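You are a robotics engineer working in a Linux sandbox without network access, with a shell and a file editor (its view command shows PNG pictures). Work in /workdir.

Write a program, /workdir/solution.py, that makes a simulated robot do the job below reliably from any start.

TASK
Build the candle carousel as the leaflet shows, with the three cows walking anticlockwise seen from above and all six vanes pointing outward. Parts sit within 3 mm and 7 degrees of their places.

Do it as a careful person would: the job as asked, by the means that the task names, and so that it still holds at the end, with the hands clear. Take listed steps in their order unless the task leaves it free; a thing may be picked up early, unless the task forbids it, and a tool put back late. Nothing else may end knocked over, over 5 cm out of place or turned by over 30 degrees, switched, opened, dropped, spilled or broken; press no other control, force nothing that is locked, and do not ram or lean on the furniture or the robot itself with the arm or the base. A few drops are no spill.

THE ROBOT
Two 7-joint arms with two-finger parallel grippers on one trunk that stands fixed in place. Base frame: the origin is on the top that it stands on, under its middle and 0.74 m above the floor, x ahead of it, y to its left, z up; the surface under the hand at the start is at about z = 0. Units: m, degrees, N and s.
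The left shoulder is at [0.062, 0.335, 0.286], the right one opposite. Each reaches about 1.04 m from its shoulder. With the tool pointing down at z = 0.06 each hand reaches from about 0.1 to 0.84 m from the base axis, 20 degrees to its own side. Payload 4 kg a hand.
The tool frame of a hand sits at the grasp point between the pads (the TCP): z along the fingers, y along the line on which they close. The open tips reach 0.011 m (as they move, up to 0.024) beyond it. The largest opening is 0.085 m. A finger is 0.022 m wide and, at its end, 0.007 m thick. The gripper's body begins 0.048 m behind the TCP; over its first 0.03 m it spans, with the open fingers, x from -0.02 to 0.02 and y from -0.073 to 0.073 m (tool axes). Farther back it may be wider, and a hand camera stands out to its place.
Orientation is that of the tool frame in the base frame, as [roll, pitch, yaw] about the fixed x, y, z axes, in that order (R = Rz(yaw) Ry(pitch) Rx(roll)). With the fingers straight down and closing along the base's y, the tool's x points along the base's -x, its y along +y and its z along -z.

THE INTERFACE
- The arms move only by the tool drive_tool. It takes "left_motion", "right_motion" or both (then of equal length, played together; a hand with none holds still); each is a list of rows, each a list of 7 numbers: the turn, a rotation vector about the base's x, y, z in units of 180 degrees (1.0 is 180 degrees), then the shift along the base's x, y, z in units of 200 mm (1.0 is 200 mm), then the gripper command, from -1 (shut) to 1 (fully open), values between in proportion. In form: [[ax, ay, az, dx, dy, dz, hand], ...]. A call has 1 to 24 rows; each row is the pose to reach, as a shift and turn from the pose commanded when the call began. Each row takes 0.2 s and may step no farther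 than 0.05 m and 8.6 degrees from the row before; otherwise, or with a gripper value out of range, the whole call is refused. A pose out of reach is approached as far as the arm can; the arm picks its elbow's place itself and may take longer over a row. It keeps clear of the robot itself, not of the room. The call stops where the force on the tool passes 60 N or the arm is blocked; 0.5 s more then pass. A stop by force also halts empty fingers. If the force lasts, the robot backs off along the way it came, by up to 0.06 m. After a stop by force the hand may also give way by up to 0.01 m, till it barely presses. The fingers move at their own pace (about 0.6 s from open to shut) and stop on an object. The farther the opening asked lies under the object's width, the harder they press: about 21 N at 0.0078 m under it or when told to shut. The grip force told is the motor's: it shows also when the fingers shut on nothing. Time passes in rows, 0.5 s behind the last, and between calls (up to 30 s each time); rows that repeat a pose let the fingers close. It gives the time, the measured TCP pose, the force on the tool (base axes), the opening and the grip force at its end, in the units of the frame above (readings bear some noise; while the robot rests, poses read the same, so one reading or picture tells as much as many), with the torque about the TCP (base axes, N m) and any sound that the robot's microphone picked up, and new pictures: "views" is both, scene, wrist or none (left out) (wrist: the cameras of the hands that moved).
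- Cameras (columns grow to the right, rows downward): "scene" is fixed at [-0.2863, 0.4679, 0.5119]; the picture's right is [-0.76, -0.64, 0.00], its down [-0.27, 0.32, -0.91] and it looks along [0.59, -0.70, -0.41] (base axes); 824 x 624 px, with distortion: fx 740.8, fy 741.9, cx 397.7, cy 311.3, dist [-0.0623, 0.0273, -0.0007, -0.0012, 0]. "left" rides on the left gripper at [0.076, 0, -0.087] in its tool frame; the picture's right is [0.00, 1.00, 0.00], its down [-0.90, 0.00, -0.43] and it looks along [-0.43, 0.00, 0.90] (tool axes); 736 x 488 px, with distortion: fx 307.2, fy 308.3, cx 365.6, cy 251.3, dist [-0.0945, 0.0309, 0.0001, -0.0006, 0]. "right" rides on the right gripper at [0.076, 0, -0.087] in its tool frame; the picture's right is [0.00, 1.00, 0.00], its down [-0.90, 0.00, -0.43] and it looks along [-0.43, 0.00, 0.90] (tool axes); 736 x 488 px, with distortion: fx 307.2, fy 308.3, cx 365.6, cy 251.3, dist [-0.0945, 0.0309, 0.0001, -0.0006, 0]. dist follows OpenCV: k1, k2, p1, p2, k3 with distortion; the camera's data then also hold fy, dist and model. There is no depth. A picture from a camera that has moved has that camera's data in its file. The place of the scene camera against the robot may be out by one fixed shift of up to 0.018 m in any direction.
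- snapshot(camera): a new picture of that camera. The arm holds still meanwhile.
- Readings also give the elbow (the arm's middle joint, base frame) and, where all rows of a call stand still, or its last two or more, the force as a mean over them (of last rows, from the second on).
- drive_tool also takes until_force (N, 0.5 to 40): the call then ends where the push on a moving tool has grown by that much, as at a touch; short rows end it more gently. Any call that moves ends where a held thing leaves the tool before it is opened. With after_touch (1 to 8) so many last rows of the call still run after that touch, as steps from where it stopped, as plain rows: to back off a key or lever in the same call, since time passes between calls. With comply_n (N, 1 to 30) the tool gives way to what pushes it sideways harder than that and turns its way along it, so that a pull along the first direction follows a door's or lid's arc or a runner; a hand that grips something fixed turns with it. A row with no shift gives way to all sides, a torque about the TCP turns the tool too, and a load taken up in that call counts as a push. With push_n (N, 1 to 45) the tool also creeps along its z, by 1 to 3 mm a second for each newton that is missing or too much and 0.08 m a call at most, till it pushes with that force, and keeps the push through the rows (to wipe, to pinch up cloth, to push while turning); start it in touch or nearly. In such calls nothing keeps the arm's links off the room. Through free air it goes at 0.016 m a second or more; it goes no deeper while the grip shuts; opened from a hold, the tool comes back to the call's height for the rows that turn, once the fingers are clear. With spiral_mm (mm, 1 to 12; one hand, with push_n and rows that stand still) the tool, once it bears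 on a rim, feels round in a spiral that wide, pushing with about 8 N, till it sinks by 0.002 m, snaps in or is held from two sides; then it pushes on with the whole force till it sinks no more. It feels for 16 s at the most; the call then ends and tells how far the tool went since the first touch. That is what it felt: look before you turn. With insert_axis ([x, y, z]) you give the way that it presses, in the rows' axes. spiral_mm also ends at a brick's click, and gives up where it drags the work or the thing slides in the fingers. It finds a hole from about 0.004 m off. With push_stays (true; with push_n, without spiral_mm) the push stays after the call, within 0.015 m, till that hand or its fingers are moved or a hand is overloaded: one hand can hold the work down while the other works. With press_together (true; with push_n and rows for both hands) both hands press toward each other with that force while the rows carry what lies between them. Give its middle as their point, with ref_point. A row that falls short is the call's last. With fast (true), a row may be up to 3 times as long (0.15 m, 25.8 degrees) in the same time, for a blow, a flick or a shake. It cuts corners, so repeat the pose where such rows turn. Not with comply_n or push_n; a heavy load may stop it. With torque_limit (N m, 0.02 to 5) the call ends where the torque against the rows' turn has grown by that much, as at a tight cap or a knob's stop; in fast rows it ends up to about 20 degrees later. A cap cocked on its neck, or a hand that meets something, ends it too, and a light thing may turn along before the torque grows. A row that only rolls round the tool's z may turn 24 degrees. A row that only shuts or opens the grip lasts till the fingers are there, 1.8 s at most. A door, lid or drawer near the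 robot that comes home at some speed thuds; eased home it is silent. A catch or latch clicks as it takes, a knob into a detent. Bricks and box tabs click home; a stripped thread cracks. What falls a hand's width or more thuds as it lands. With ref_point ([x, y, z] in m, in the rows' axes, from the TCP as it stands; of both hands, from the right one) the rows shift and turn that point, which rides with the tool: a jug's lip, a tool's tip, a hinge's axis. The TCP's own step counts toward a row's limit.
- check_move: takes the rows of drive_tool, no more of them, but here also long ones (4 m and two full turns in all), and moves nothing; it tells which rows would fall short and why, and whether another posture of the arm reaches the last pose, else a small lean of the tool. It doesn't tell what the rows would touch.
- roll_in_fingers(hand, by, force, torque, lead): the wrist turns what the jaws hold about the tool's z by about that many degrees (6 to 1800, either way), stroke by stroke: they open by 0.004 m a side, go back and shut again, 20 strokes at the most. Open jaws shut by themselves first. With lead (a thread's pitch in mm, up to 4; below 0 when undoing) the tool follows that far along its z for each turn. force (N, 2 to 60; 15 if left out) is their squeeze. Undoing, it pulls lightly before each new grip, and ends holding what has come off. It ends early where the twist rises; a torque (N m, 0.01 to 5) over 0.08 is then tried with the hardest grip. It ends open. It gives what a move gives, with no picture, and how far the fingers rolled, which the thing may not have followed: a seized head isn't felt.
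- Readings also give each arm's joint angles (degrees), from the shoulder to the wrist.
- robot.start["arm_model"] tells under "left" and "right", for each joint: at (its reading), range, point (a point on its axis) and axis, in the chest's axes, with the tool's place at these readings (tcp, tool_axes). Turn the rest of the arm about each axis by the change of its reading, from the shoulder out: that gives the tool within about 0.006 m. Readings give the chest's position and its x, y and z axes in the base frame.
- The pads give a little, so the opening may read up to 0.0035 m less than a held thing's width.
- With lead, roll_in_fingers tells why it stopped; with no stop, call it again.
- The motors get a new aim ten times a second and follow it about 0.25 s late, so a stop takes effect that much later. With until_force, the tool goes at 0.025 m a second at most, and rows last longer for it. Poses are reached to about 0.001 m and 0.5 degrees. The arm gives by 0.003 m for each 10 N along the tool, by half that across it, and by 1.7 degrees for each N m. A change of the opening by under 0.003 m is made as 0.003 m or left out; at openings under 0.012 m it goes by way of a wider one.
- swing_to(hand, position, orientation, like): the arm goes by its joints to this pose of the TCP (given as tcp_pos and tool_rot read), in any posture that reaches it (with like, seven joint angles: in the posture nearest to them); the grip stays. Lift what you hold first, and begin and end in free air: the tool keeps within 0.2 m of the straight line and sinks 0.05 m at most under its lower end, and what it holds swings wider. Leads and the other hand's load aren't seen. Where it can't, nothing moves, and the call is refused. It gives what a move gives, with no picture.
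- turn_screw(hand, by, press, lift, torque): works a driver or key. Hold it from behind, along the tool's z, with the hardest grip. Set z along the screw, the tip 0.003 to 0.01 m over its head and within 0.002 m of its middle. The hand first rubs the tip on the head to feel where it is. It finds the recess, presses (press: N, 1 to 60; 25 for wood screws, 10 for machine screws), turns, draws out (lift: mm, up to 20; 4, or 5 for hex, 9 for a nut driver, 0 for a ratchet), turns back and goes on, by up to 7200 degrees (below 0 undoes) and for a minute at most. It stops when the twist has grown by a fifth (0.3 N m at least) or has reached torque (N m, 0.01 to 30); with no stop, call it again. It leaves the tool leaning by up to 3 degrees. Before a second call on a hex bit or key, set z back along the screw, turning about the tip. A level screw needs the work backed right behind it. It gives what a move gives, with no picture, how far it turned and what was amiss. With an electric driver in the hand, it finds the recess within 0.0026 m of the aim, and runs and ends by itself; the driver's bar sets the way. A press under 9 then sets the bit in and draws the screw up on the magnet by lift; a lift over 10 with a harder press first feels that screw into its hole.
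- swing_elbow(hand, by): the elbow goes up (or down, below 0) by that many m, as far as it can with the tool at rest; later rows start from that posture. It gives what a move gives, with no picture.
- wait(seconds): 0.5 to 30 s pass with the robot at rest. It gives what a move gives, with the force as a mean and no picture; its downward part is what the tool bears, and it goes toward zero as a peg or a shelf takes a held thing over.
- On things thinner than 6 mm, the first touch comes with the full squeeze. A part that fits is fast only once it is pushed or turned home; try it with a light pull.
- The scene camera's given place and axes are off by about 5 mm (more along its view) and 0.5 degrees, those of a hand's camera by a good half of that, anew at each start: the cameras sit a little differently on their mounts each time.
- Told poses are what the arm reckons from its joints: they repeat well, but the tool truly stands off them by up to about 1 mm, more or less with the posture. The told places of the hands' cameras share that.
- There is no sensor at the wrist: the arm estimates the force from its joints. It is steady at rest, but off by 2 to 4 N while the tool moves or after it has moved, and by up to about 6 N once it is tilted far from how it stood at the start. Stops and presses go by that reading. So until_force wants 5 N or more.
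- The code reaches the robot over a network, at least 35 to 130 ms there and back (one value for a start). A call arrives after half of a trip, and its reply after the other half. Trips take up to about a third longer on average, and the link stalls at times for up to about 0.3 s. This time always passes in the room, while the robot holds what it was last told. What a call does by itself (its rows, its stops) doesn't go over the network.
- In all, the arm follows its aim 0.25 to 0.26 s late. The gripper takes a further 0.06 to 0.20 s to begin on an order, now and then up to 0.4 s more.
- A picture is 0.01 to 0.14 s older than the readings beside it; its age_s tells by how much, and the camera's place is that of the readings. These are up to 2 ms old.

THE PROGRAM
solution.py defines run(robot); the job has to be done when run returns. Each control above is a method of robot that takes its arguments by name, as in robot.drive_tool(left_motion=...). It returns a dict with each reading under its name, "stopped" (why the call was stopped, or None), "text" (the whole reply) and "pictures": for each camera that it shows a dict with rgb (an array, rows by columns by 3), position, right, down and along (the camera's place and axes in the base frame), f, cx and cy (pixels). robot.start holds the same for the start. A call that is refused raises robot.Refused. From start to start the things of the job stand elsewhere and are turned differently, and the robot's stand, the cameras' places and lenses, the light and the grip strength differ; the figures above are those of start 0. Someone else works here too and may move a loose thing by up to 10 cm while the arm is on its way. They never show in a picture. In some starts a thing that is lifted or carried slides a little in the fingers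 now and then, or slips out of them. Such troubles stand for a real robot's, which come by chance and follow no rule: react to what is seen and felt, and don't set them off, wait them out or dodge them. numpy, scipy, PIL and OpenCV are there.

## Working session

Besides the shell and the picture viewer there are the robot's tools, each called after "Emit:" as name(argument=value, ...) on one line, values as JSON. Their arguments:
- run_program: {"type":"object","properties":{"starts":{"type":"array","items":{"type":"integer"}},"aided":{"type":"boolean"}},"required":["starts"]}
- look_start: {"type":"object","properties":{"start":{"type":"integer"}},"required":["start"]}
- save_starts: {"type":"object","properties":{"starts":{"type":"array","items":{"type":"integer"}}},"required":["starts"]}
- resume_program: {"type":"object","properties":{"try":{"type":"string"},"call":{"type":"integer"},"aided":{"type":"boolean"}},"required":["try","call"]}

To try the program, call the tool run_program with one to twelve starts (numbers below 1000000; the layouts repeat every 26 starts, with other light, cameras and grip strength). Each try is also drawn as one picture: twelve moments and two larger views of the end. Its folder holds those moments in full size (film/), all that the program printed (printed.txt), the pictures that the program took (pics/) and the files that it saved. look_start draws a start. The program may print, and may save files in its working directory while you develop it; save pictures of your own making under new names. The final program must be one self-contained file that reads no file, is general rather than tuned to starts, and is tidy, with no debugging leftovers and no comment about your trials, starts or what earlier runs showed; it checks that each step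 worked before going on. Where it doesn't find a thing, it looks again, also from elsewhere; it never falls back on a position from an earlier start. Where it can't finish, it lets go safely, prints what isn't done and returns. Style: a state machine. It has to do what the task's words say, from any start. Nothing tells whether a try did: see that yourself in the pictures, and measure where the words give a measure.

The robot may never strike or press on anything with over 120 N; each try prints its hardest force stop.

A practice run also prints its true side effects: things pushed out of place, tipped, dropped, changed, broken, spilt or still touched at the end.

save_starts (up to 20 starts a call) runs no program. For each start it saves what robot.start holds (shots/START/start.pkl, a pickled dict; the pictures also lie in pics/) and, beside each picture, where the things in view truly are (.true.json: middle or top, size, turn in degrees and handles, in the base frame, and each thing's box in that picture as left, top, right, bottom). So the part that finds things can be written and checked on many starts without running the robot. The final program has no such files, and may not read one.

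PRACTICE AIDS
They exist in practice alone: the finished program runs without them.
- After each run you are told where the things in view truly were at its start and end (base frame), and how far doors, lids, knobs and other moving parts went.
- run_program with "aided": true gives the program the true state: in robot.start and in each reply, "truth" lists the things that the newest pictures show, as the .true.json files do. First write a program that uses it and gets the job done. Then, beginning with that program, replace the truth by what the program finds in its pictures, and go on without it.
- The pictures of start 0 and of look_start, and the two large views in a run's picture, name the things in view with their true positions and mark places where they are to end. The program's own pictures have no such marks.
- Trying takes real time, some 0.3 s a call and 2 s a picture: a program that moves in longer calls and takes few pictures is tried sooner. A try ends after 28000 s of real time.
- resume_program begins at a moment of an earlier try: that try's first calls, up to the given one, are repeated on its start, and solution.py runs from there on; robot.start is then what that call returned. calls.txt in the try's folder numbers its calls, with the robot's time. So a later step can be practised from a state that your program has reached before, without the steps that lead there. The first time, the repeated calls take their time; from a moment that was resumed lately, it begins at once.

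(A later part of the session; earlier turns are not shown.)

View /workdir/runs/016_start0/film.png

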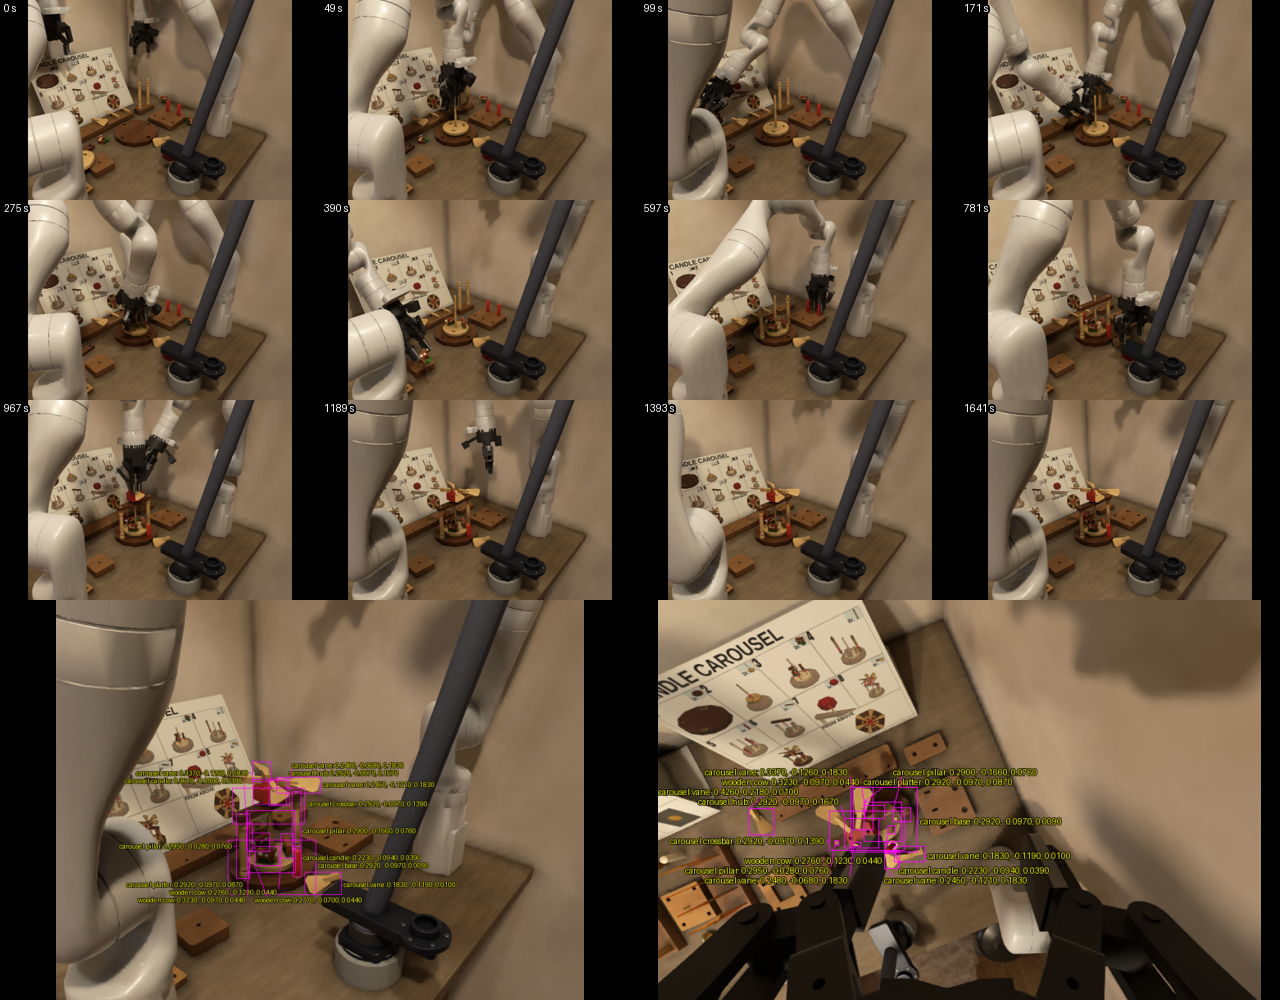

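```bash
cd /workdir && for s in 5 1; do echo == $s; grep -E "PICK|PASS_ON|ENTER|TROUBLE|END|LAY_DOWN|SURVEY" runs/016_start$s/log.txt | cut -c1-140; done
```

```text
== 5
[0 0s 3r] PICK left vane ASIDE at [251.26 -33.83  23.74] up[0.   0.01 1.  ] cost 0.73 w10 o24 z[ 0.  0. -1.] x[1. 0. 0.] tip[8.   0.   3.25]
[10 21s 19r] LAY_DOWN 
[22 33s 36r] PICK right platter at [116.16 164.09  84.13] up[-0.14 -0.29  0.95] cost 1.47 w8 o22 z[ 0.    0.34 -0.94] x[-0.   -0.94 -0.34] t
[75 94s 108r]   ENTER platter 0 [0. 0. 0.] IN (-0.1 0.3 -0.4 / 0.1 0.0 -0.2)
[79 97s 115r] PICK left cow at [ 228.09 -302.18   19.69] up[ 0.02 -0.01  1.  ] cost 1.33 w42 o56 z[ 0.    0.26 -0.97] x[ 0.   -0.97 -0.26] t
[120 153s 177r]   ENTER cow 0 [0. 0. 0.] IN (0.1 -0.2 0.3 / 0.7 0.1 0.1)
[124 155s 184r] PICK right cow at [ 472.62 -386.27   20.23] up[0.03 0.02 1.  ] cost 1.41 w42 o56 z[ 0.    0.26 -0.97] x[ 0.   -0.97 -0.26] t
[167 229s 264r]   ENTER cow 0 [0. 0. 0.] rim (0.3 0.7 13.5 / 0.1 0.3 0.1)
[188 243s 283r]   ENTER cow 0 [0. 0. 0.] IN (-0.2 -1.2 0.4 / -0.4 0.2 0.2)
[192 245s 289r] PICK left cow at [ 192.81 -121.45   19.5 ] up[ 0.01 -0.02  1.  ] cost 3.47 w12 o18 z[ 0.5   0.   -0.87] x[-0.87  0.   -0.5 ]
[236 309s 360r]   ENTER cow 0 [0. 0. 0.] IN (-0.2 -0.7 -0.2 / -0.5 -0.2 -0.3)
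[240 311s 369r] PICK right pillar at [ 436.25 -307.52   81.59] up[ 0. -0.  1.] cost 0.60 w18 o32 z[ 0.  0. -1.] x[-0.5  -0.87  0.  ] tip[ 0.
[291 370s 437r]   ENTER pillar 0 [0. 0. 0.] IN (0.9 -0.4 1.0 / -0.5 -0.1 -0.0)
[295 373s 445r] PICK left pillar at [ 433.77 -251.34   81.77] up[ 0. -0.  1.] cost 0.94 w18 o32 z[ 0.  0. -1.] x[ 0.26 -0.97  0.  ] tip[ 0. 
[338 427s 506r]   ENTER pillar 0 [0. 0. 0.] IN (-0.8 -0.4 0.3 / -0.1 0.2 0.1)
[342 430s 516r] PICK left candle at [ 355.97 -298.3    45.  ] up[-0. -0.  1.] cost 0.77 w14 o28 z[ 0.  0. -1.] x[-0.97 -0.26  0.  ] tip[ 0. 
[387 489s 580r]   ENTER candle 0 [0. 0. 0.] IN (-0.1 -0.1 1.3 / -0.0 -0.5 -0.2)
[391 492s 588r] PICK left candle at [ 296.09 -299.     43.84] up[-0. -0.  1.] cost 0.93 w14 o28 z[ 0.  0. -1.] x[-0.97 -0.26  0.  ] tip[ 0. 
[439 541s 651r]   ENTER candle 0 [0. 0. 0.] IN (0.0 -0.3 1.1 / -0.3 0.1 0.3)
[443 544s 658r] PICK right crossbar at [336.51 163.12   5.87] up[-0.  0.  1.] cost 1.62 w24 o38 z[ 0.  0. -1.] x[1. 0. 0.] tip[0.  0.  2.5]
[458 568s 678r] TROUBLE the crossbar slipped in the right hand
[460 570s 679r] SURVEY 
[512 686s 780r] PICK left cow ASIDE at [250.75 -81.03  44.33] up[0.01 0.02 1.  ] cost 0.58 w42 o56 z[ 0.    0.26 -0.97] x[0.   0.97 0.26] ti
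[522 715s 800r] LAY_DOWN 
[538 743s 831r] PICK left cow ASIDE at [ 297.22 -106.89   45.51] up[0.01 0.   1.  ] cost 2.01 w12 o26 z[-0.71  0.   -0.71] x[-0.71  0.    0.
[547 759s 848r] LAY_DOWN 
[560 773s 863r] PICK right cow ASIDE at [296.64 -53.56  44.15] up[ 0.01 -0.01  1.  ] cost 1.33 w12 o26 z[ 0.5   0.   -0.87] x[-0.87  0.   -0
[571 792s 880r] LAY_DOWN 
[587 812s 903r] PICK right vane ASIDE at [311.81  35.35   7.69] up[-0.14 -0.73  0.67] cost 3.05 w16 o30 z[ 0.    0.79 -0.62] x[1. 0. 0.] tip
[595 825s 916r] LAY_DOWN 
[608 841s 934r] PICK left crossbar ASIDE at [324.39   4.17  16.99] up[-0.07 -0.69  0.72] cost 3.42 w24 o30 z[ 0.  0. -1.] x[1. 0. 0.] tip[-2
[615 859s 954r] PICK left cow at [280.13 116.96  19.73] up[0.01 0.   1.  ] cost 2.40 w12 o26 z[ 0.5   0.   -0.87] x[0.87 0.   0.5 ] tip[-6.8
[657 916s 1014r]   ENTER cow 0 [0. 0. 0.] rim (-0.3 -0.5 13.1 / -0.4 0.4 -0.1)
[680 928s 1034r]   ENTER cow 0 [0. 0. 0.] rim (1.4 -0.9 13.2 / -0.9 -0.3 1.3)
[700 939s 1054r]   ENTER cow 0 [0.52 0.47 0.  ] rim (-0.3 0.4 12.6 / -0.4 1.0 0.5)
[723 952s 1075r]   ENTER cow 0 [-0.52 -0.47  0.  ] rim (0.9 -0.8 13.3 / -0.0 -0.4 1.5)
[741 962s 1093r]   ENTER cow 0 [-0.47  0.52  0.  ] rim (-0.4 -0.1 12.8 / -0.0 0.3 -0.1)
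[764 975s 1114r]   ENTER cow 0 [ 0.47 -0.52  0.  ] rim (0.4 -0.1 13.6 / -0.7 -0.2 1.0)
[786 986s 1134r]   ENTER cow 0 [0.27 1.27 0.  ] rim (-0.9 2.2 12.5 / -0.2 0.2 -1.2)
[791 988s 1139r] TROUBLE the cow cannot be made out
[822 1021s 1186r]   ENTER cow 0 [0. 0. 0.] rim (0.4 0.6 12.9 / -1.9 0.1 1.7)
[835 1027s 1202r]   ENTER cow 0 [0. 0. 0.] rim (-0.1 -0.4 12.9 / 0.2 0.0 0.1)
[854 1036s 1225r]   ENTER cow 0 [0.52 0.47 0.  ] rim (0.5 0.6 11.3 / -0.5 -0.3 -1.8)
[867 1043s 1240r]   ENTER cow 0 [-0.52 -0.47  0.  ] rim (-0.3 0.2 12.5 / -0.2 0.0 -0.6)
[880 1049s 1256r]   ENTER cow 0 [-0.47  0.52  0.  ] rim (-0.3 0.8 12.9 / -0.0 -0.6 -0.2)
[899 1059s 1278r]   ENTER cow 0 [ 0.47 -0.52  0.  ] rim (-0.6 0.5 13.2 / 0.2 0.3 -1.8)
[918 1068s 1303r]   ENTER cow 0 [0.27 1.27 0.  ] rim (1.2 2.1 12.5 / 1.0 -0.5 -0.9)
[938 1078s 1326r]   ENTER cow 0 [-0.27 -1.27  0.  ] rim (-2.9 -1.2 12.4 / 0.0 0.2 -1.5)
[957 1087s 1352r]   ENTER cow 0 [-1.27  0.27  0.  ] rim (0.6 1.4 15.3 / -1.0 -0.0 -0.1)
[959 1087s 1354r] TROUBLE the cow cannot be made out
[961 1090s 1359r] LAY_DOWN 
[967 1100s 1384r] TROUBLE the left hand met something
[968 1100s 1385r] LAY_DOWN 
[971 1104s 1392r] TROUBLE the left hand met something
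[983 1128s 1410r] END 5
== 1
[0 0s 2r] PICK left vane ASIDE at [ 222.97 -158.94    9.52] up[ 0.1  -0.96  0.26] cost 2.71 w12 o18 z[0. 1. 0.] x[-1.  0.  0.] tip[16.   0.5
[12 25s 23r] LAY_DOWN 
[24 40s 40r] PICK left platter at [322.72 110.46  83.29] up[0.02 0.31 0.95] cost 0.68 w8 o22 z[ 0.  0. -1.] x[-0.87 -0.5   0.  ] tip[  0.   
[66 87s 92r]   ENTER platter 0 [0. 0. 0.] IN (-0.5 -0.4 0.1 / -0.0 0.2 -0.1)
[70 90s 100r] PICK right pillar at [ 436.94 -270.43   81.2 ] up[ 0. -0.  1.] cost 0.56 w18 o32 z[ 0.  0. -1.] x[ 0.97 -0.26  0.  ] tip[ 0.  
[112 142s 156r]   ENTER pillar 0 [0. 0. 0.] IN (0.6 -0.4 0.0 / -0.3 -0.2 0.1)
[116 145s 163r] PICK right pillar at [ 442.2  -326.41   81.03] up[ 0. -0.  1.] cost 0.64 w18 o32 z[ 0.  0. -1.] x[ 0.97 -0.26  0.  ] tip[ 0.
[168 204s 233r]   ENTER pillar 0 [0. 0. 0.] IN (0.3 -0.4 0.2 / 0.0 -0.0 0.3)
[172 207s 245r] PICK right candle at [ 356.69 -297.56   44.96] up[-0. -0.  1.] cost 0.82 w14 o28 z[ 0.  0. -1.] x[0.71 0.71 0.  ] tip[ 0.  0
[218 270s 311r]   ENTER candle 0 [0. 0. 0.] IN (0.3 0.0 1.2 / 0.2 0.1 0.2)
[222 273s 318r] PICK left candle at [ 296.96 -296.44   45.04] up[ 0. -0.  1.] cost 1.19 w14 o28 z[ 0.  0. -1.] x[-0.97 -0.26  0.  ] tip[ 0. 
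[263 328s 382r]   ENTER candle 0 [0. 0. 0.] IN (-0.1 0.0 1.6 / -0.1 -0.1 0.1)
[267 331s 388r] PICK left vane ASIDE at [476.81 220.69  16.73] up[ 0.   -1.    0.01] cost 1.43 w2 o16 z[-0.    0.88  0.47] x[-1. -0. -0.] ti
[280 349s 403r] LAY_DOWN 
[294 363s 421r] PICK left crossbar at [439.54 231.2    5.62] up[ 0. -0.  1.] cost 1.67 w24 o38 z[ 0.  0. -1.] x[-1.  0.  0.] tip[0.  0.  5.5
[324 398s 458r]   ENTER crossbar 0 [0. 0. 0.] IN (0.3 -0.1 28.1 / -0.4 0.0 -0.1)
[356 417s 491r]   ENTER crossbar 1 [0. 0. 0.] IN (0.0 0.1 0.1 / -0.0 0.0 0.2)
[360 420s 496r] PICK left hub at [146.45  43.14  12.27] up[-0.  0.  1.] cost 0.63 w54 o68 z[ 0.  0. -1.] x[ 0. -1.  0.] tip[ 0.   0.  14.5]
[403 477s 570r]   ENTER hub 0 [0. 0. 0.] IN (-0.0 -0.1 1.8 / -0.3 0.1 0.1)
[407 480s 579r] PICK left vane at [443.97 -46.63  29.29] up[-0.    0.01  1.  ] cost 1.12 w10 o24 z[ 0.  0. -1.] x[1. 0. 0.] tip[8.   0.   5.
[447 536s 639r]   ENTER vane 0 [0. 0. 0.] IN (0.6 0.2 -0.4 / 0.1 0.0 -0.1)
[451 539s 661r] PICK left vane at [ 443.86 -109.71   29.43] up[0. 0. 1.] cost 1.37 w10 o24 z[ 0.  0. -1.] x[1. 0. 0.] tip[11.    0.    3.25]
[494 619s 739r]   ENTER vane 0 [0. 0. 0.] IN (-0.7 0.2 -0.7 / -0.1 0.4 0.1)
[498 623s 762r] PICK left vane at [339.17  96.45  10.33] up[ 0.08 -0.96  0.25] cost 6.50 w77 o85 z[ 0.    0.97 -0.26] x[ 0.   -0.26 -0.97] t
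[509 656s 787r] PASS_ON cost 5.99 w10 o24 z[ 0.  0. -1.] x[1. 0. 0.] tip[11.    0.    5.75]
[562 737s 884r]   ENTER vane 0 [0. 0. 0.] IN (0.6 0.4 -0.3 / 0.3 -0.6 0.1)
[566 740s 905r] PICK left vane at [ 120.24 -142.49   10.78] up[ 0.09 -0.96  0.26] cost 6.33 w77 o85 z[ 0.    0.97 -0.26] x[ 0.   -0.26 -0.97
[578 778s 936r] PASS_ON cost 5.76 w10 o24 z[ 0.  0. -1.] x[1. 0. 0.] tip[11.    0.    3.25]
[629 843s 1013r]   ENTER vane 0 [0. 0. 0.] IN (0.5 -0.3 -0.2 / 0.2 0.2 -0.1)
[633 847s 1033r] PICK right vane at [160.17 182.47   9.86] up[ 0.09 -0.96  0.26] cost 6.94 w77 o85 z[ 0.    0.97 -0.26] x[ 0.   -0.26 -0.97]
[645 884s 1063r] PASS_ON cost 5.81 w10 o24 z[ 0.  0. -1.] x[1. 0. 0.] tip[11.    0.    5.75]
[696 949s 1144r]   ENTER vane 0 [0. 0. 0.] IN (-0.8 -0.1 -0.5 / -0.1 0.1 0.4)
[700 952s 1151r] TROUBLE no vane can be reached
[700 952s 1151r] SURVEY 
[752 1075s 1242r] TROUBLE no crossbar can be reached
[752 1075s 1242r] SURVEY 
[804 1193s 1330r] TROUBLE no pillar was found
[804 1193s 1330r] SURVEY 
[853 1306s 1426r] PICK left pillar at [447.23 373.19 196.01] up[ 0.6  -0.52  0.61] cost 1.67 w18 o32 z[-0.24  0.24 -0.94] x[ 0.66 -0.66 -0.3
[856 1330s 1440r] TROUBLE the pillar is not where it was expected
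[856 1330s 1440r] SURVEY 
[910 1449s 1540r] PICK left pillar at [308.15 340.82 205.57] up[-0.48 -0.63 -0.61] cost 2.07 w14 o28 z[0.35 0.61 0.71] x[-0.35 -0.61  0.71] 
[915 1473s 1553r] TROUBLE the pillar is not where it was expected
[922 1486s 1560r] END 9
```

```bash
cd /workdir && for s in 7 14 15; do echo == $s; grep -E "PICK|PASS_ON|ENTER|TROUBLE|END|LAY_DOWN|SURVEY" runs/016_start$s/log.txt | cut -c1-140; done
```

```text
== 7
[0 0s 1r] PICK left platter at [160.29 165.91  83.43] up[0.   0.3  0.95] cost 0.65 w8 o22 z[ 0.  0. -1.] x[-1.  0.  0.] tip[  0.   0. 100.]
[52 59s 72r]   ENTER platter 0 [0. 0. 0.] IN (0.4 -0.1 0.0 / -0.1 -0.2 0.0)
[56 62s 78r] PICK left vane ASIDE at [351.49 252.73  17.05] up[-0.13 -0.96  0.26] cost 0.86 w77 o85 z[ 0.    0.97 -0.26] x[ 0.   -0.26 -0.97
[68 84s 96r] LAY_DOWN 
[81 105s 120r] PICK left crossbar at [323.25 187.69   6.16] up[-0.  0.  1.] cost 1.55 w24 o38 z[ 0.  0. -1.] x[-1.  0.  0.] tip[0.  0.  2.5]
[120 156s 179r]   ENTER crossbar 0 [0. 0. 0.] IN (0.1 0.0 27.9 / -0.0 -0.0 0.0)
[148 174s 208r]   ENTER crossbar 1 [0. 0. 0.] IN (-0.5 -0.3 -3.3 / 0.0 -0.1 0.0)
[152 176s 213r] TROUBLE the crossbar cannot be made out
[152 176s 213r] SURVEY 
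[204 304s 311r] TROUBLE no crossbar can be reached
[204 304s 311r] SURVEY 
[247 415s 400r] TROUBLE no crossbar can be reached
[247 415s 400r] SURVEY 
[295 526s 487r] TROUBLE no crossbar can be reached
[295 526s 487r] SURVEY 
[344 645s 578r] PICK right crossbar at [635.5  139.05 146.29] up[-0.31  0.79 -0.53] cost 3.18 w24 o38 z[0.26 0.   0.97] x[ 0.97  0.   -0.26]
[351 666s 591r] TROUBLE the crossbar is not where it was expected
[358 679s 598r] END 1
== 14
[0 0s 2r] PICK right vane ASIDE at [ 322.01 -123.86   23.21] up[-0.   -0.01  1.  ] cost 0.69 w10 o24 z[ 0.26  0.   -0.97] x[0.97 0.   0.26] 
[9 15s 15r] LAY_DOWN 
[21 31s 35r] PICK left platter at [124.93 105.96  83.19] up[ 0.3  -0.07  0.95] cost 1.14 w8 o22 z[ 0.  0. -1.] x[-1.  0.  0.] tip[  0.   0. 
[74 89s 100r]   ENTER platter 0 [0. 0. 0.] IN (-0.4 0.4 -0.3 / 0.2 0.1 0.2)
[78 92s 105r] PICK left hub at [132.65  -6.66  12.07] up[-0.01 -0.    1.  ] cost 0.66 w54 o68 z[-0.22 -0.13 -0.97] x[ 0.84  0.48 -0.26] tip[
[124 146s 169r]   ENTER hub 0 [0. 0. 0.] IN (0.1 -0.2 0.5 / 0.2 0.1 -0.3)
[128 149s 197r] PICK left vane at [449.25 -24.51  29.39] up[ 0.01 -0.01  1.  ] cost 1.20 w10 o24 z[ 0.  0. -1.] x[-1.  0.  0.] tip[8.   0.  
[169 216s 260r]   ENTER vane 0 [0. 0. 0.] IN (-0.3 -0.2 -0.2 / -0.0 0.2 -0.3)
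[173 219s 283r] PICK right vane at [337.09 224.45   6.65] up[-0.23 -0.33  0.92] cost 1.58 w10 o24 z[ 0.26  0.   -0.97] x[0.97 0.   0.26] tip
[218 296s 362r]   ENTER vane 0 [0. 0. 0.] IN (-0.2 1.0 -0.5 / -0.0 0.4 0.1)
[222 300s 385r] PICK right vane at [366.23  22.45   9.17] up[ 0.09 -0.96  0.25] cost 6.65 w2 o16 z[0.26 0.85 0.45] x[-0.97  0.23  0.12] tip[
[233 338s 415r] PASS_ON cost 4.13 w10 o24 z[-0.26  0.   -0.97] x[-0.97  0.    0.26] tip[7.87 0.   5.77]
[291 414s 510r]   ENTER vane 0 [0. 0. 0.] IN (-0.9 0.3 -0.7 / 0.2 -0.0 -0.1)
[295 418s 515r] TROUBLE the vane does not sit in its place
[295 418s 515r] SURVEY 
[355 556s 628r] PICK left vane at [436.1  256.8    9.96] up[ 0.08 -0.96  0.27] cost 6.45 w77 o85 z[ 0.    0.97 -0.26] x[ 0.   -0.26 -0.97] t
[362 582s 649r] PASS_ON cost 6.31 w10 o24 z[ 0.  0. -1.] x[1. 0. 0.] tip[11.    0.    5.75]
[413 659s 738r]   ENTER vane 0 [0. 0. 0.] IN (-0.1 -0.7 -0.8 / -0.3 -0.5 -0.7)
[417 662s 753r] PICK right vane at [ 350.39 -392.71    7.29] up[-0.12 -0.74  0.66] cost 10.58 w16 o30 z[ 0.5   0.68 -0.53] x[-0.87  0.39 -0.
[428 694s 779r] PASS_ON cost 8.00 w2 o16 z[-0.87  0.44  0.23] x[-0.5  -0.76 -0.41] tip[55.   0.  10.2]
[445 729s 820r] PASS_ON cost 4.49 w10 o24 z[ 0.  0. -1.] x[1. 0. 0.] tip[11.    0.    3.25]
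[491 794s 895r]   ENTER vane 0 [0. 0. 0.] IN (0.2 -1.2 -0.2 / -0.0 -0.2 -0.1)
[495 797s 911r] PICK right crossbar ASIDE at [320.71 132.88   6.07] up[-0.    0.02  1.  ] cost 1.29 w24 o38 z[ 0.  0. -1.] x[1. 0. 0.] tip[0
[505 824s 930r] LAY_DOWN 
[519 842s 948r] PICK right vane at [359.42 113.39  10.39] up[ 0.07  0.85 -0.53] cost 6.85 w77 o85 z[ 0.   -0.87  0.5 ] x[0.   0.5  0.87] tip
[522 848s 955r] PICK right vane at [351.89 117.17  11.85] up[ 0.01  0.48 -0.88] cost 7.21 w77 o85 z[ 0.   -0.5   0.87] x[0.   0.87 0.5 ] tip
[523 848s 958r] PICK right vane at [352.31 116.28   8.19] up[ 0.03  0.37 -0.93] cost 7.94 w6 o20 z[0. 0. 1.] x[ 0.  1. -0.] tip[ 0.    0.   
[531 863s 972r] PASS_ON cost 6.61 w10 o24 z[ 0.  0. -1.] x[1. 0. 0.] tip[11.    0.    5.75]
[577 940s 1053r]   ENTER vane 0 [0. 0. 0.] IN (-0.9 -0.1 -0.5 / -0.4 0.5 -0.4)
[581 943s 1057r] TROUBLE the vane does not sit in its place
[581 943s 1057r] SURVEY 
[633 1068s 1143r] END 8
== 15
[0 0s 3r] PICK left vane ASIDE at [ 367.8  -117.92   10.43] up[-0.14  0.14  0.98] cost 1.30 w77 o85 z[ 0.   -0.26 -0.97] x[ 0.    0.97 -0.26
[10 19s 19r] LAY_DOWN 
[27 47s 50r] PICK right platter at [126.51 200.09  84.11] up[ 0.17 -0.3   0.94] cost 1.53 w8 o22 z[-0.17  0.3  -0.94] x[ 0.47 -0.81 -0.34] t
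[69 110s 114r]   ENTER platter 0 [0. 0. 0.] IN (0.9 -0.4 -0.3 / -0.1 -0.1 -0.3)
[73 114s 120r] PICK right hub at [138.6  -13.48  12.47] up[ 0. -0.  1.] cost 0.73 w54 o68 z[ 0.  0. -1.] x[-0.87  0.5   0.  ] tip[-0.   0.  
[118 173s 189r]   ENTER hub 0 [0. 0. 0.] IN (0.4 -0.2 0.7 / 0.1 -0.4 0.1)
[122 176s 221r] PICK left vane at [ 162.56 -127.01    9.96] up[ 0.1  -0.96  0.25] cost 6.70 w2 o16 z[0.26 0.85 0.45] x[ 0.97 -0.23 -0.12] ti
[133 218s 253r] PASS_ON cost 4.27 w10 o24 z[ 0.  0. -1.] x[1. 0. 0.] tip[8.   0.   3.25]
[179 285s 332r]   ENTER vane 0 [0. 0. 0.] IN (0.3 0.4 -0.6 / -0.1 -0.0 -0.0)
[183 288s 360r] PICK right vane at [443.27  16.01  29.68] up[ 0.   -0.03  1.  ] cost 1.21 w10 o24 z[ 0.  0. -1.] x[1. 0. 0.] tip[8.   0.   5
[221 354s 427r]   ENTER vane 0 [0. 0. 0.] IN (0.0 0.2 -0.5 / -0.1 0.2 0.2)
[225 357s 449r] PICK right vane at [443.27  79.18  29.61] up[ 0.   -0.01  1.  ] cost 1.17 w10 o24 z[ 0.  0. -1.] x[1. 0. 0.] tip[8.   0.   5
[263 426s 516r]   ENTER vane 0 [0. 0. 0.] IN (-0.2 -0.3 -0.6 / 0.1 -0.0 -0.1)
[267 429s 538r] PICK left vane at [ 148.03 -204.96   12.87] up[-0.01 -0.92  0.38] cost 9.79 w77 o85 z[ 0.    0.71 -0.71] x[0.   0.71 0.71] t
[276 461s 563r] PICK left vane at [ 145.44 -205.36    9.7 ] up[ 0.08 -0.96  0.25] cost 6.50 w77 o85 z[ 0.    0.97 -0.26] x[ 0.   -0.26 -0.97
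[285 485s 585r] PASS_ON cost 5.74 w10 o24 z[ 0.  0. -1.] x[1. 0. 0.] tip[11.    0.    5.75]
[286 490s 590r] TROUBLE the vane slipped in the left hand
[287 490s 591r] TROUBLE the vane cannot be made out
[288 490s 592r] TROUBLE the vane cannot be made out
[289 490s 593r] TROUBLE the vane cannot be made out
[289 490s 593r] LAY_DOWN 
[290 493s 595r] TROUBLE the vane slipped in the left hand
[298 507s 604r] END 5
```

View /workdir/runs/016_start5/film.png

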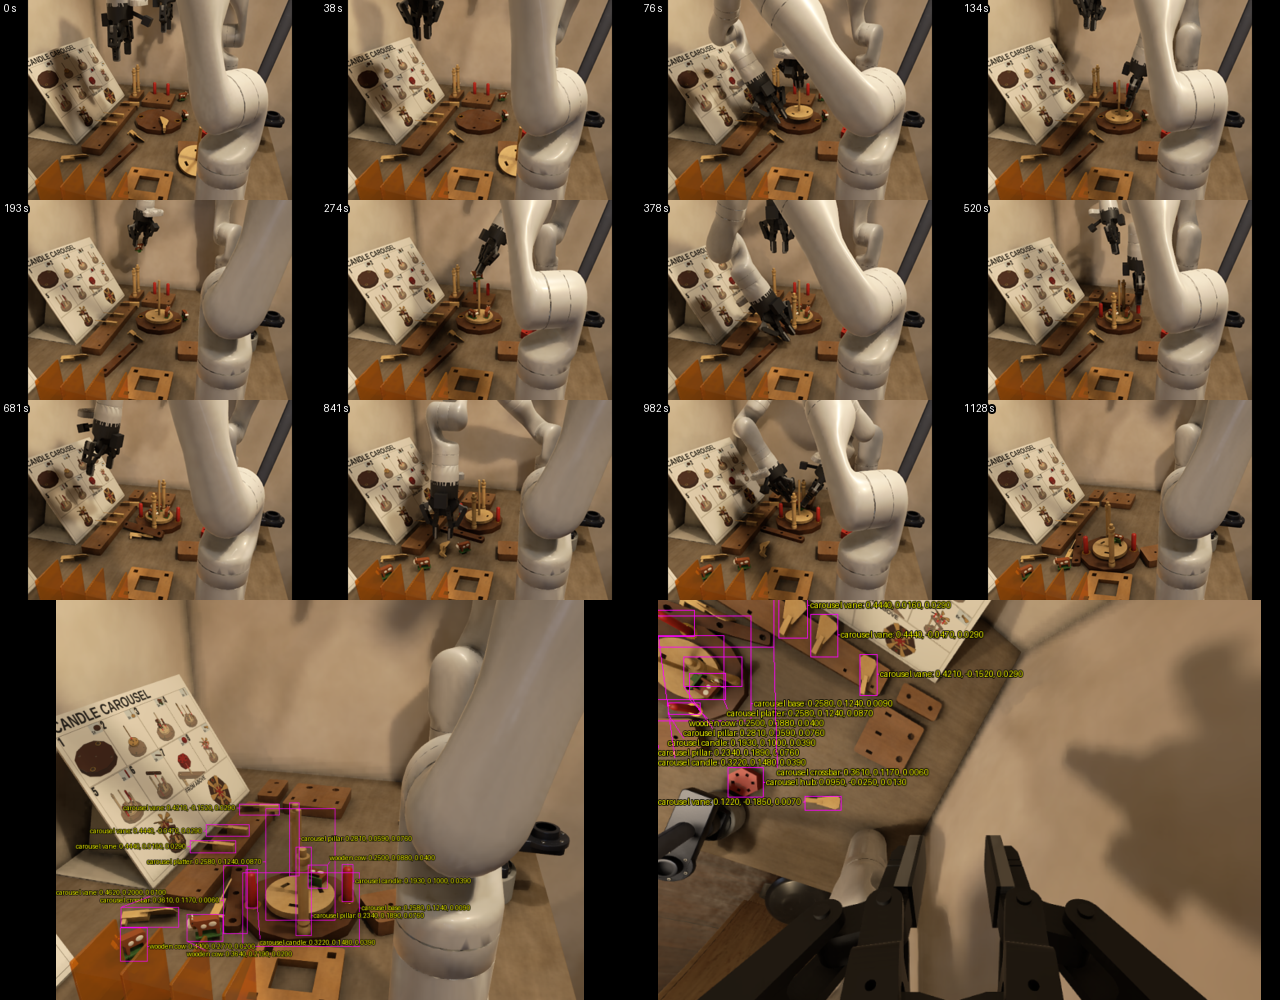

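```bash
cd /workdir && awk -F'[][ ]' '$2>=443 && $2<=462' runs/016_start5/log.txt | cut -c1-220; sed -n '445,462p' runs/016_start5/calls.txt | cut -c1-200; head -c 1500 runs/016_start5/printed.txt; ls runs/016_start5 | grep -v -E "snap|state"
```

```text
[443 544s 657r]   measure 2 candle (-0.6 -0.1 -2.0 / -0.1 0.3 0.5) s0.85/c0.42 parent (0.0 0.3 -0.1 / 0.1 -0.0 -0.0) s0.90 | off (-0.1 -0.1 -0.8 / -0.0 0.1 0.8)
[443 544s 657r] CHOOSE 
[443 544s 658r] PICK right crossbar at [336.51 163.12   5.87] up[-0.  0.  1.] cost 1.62 w24 o38 z[ 0.  0. -1.] x[1. 0. 0.] tip[0.  0.  2.5]
[450 558s 668r]   sight crossbar (-0.7 0.0 -0.3 / -0.3 0.5 -0.0) s0.87/c0.80
[454 564s 673r] EXAMINE 
[455 564s 674r]   measure 1 crossbar (-0.5 0.5 0.5 / 0.8 -0.2 0.1) s0.88/c0.75
[455 564s 674r] CARRY seat 8 cost 0.54 w24 o38 z[-0.   -0.01 -1.  ] x[ 1. -0. -0.] tip[ 0.07 -0.31  2.  ]
[458 568s 678r]   STOPPED swing_to stopped (right hand): the held thing left the tool; the commanded pose is now the measured one [48.71770751105665, 10.073771327014256, 0.25109401236166357, 114.41775976996057, 0.7348337
[458 568s 678r] TROUBLE the crossbar slipped in the right hand
[458 568s 678r] RECOVER 
[460 570s 679r] SURVEY 
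445 549.0 s swing_to
446 551.1 s swing_to
447 553.6 s swing_to
448 556.4 s swing_to
449 557.8 s drive_tool
450 557.8 s snapshot
451 558.7 s drive_tool
452 561.4 s drive_tool
453 562.5 s drive_tool
454 563.9 s drive_tool
455 563.9 s snapshot
456 565.6 s swing_to
457 567.1 s swing_to
458 567.7 s swing_to
459 569.0 s drive_tool
460 570.2 s drive_tool
461 572.7 s swing_to
462 575.1 s swing_to
Setback: the crossbar slipped in the right hand.
Setback: the cow cannot be made out.
Setback: the cow cannot be made out.
Setback: the left hand met something.
Setback: the left hand met something.
Not built in: 3 x cow, 1 x crossbar, 1 x hub, 6 x vane
built 5 troubles 5 calls 983 real 1410
calls.pkl
calls.txt
film
film.png
log.txt
pics
printed.txt
solution.py
```

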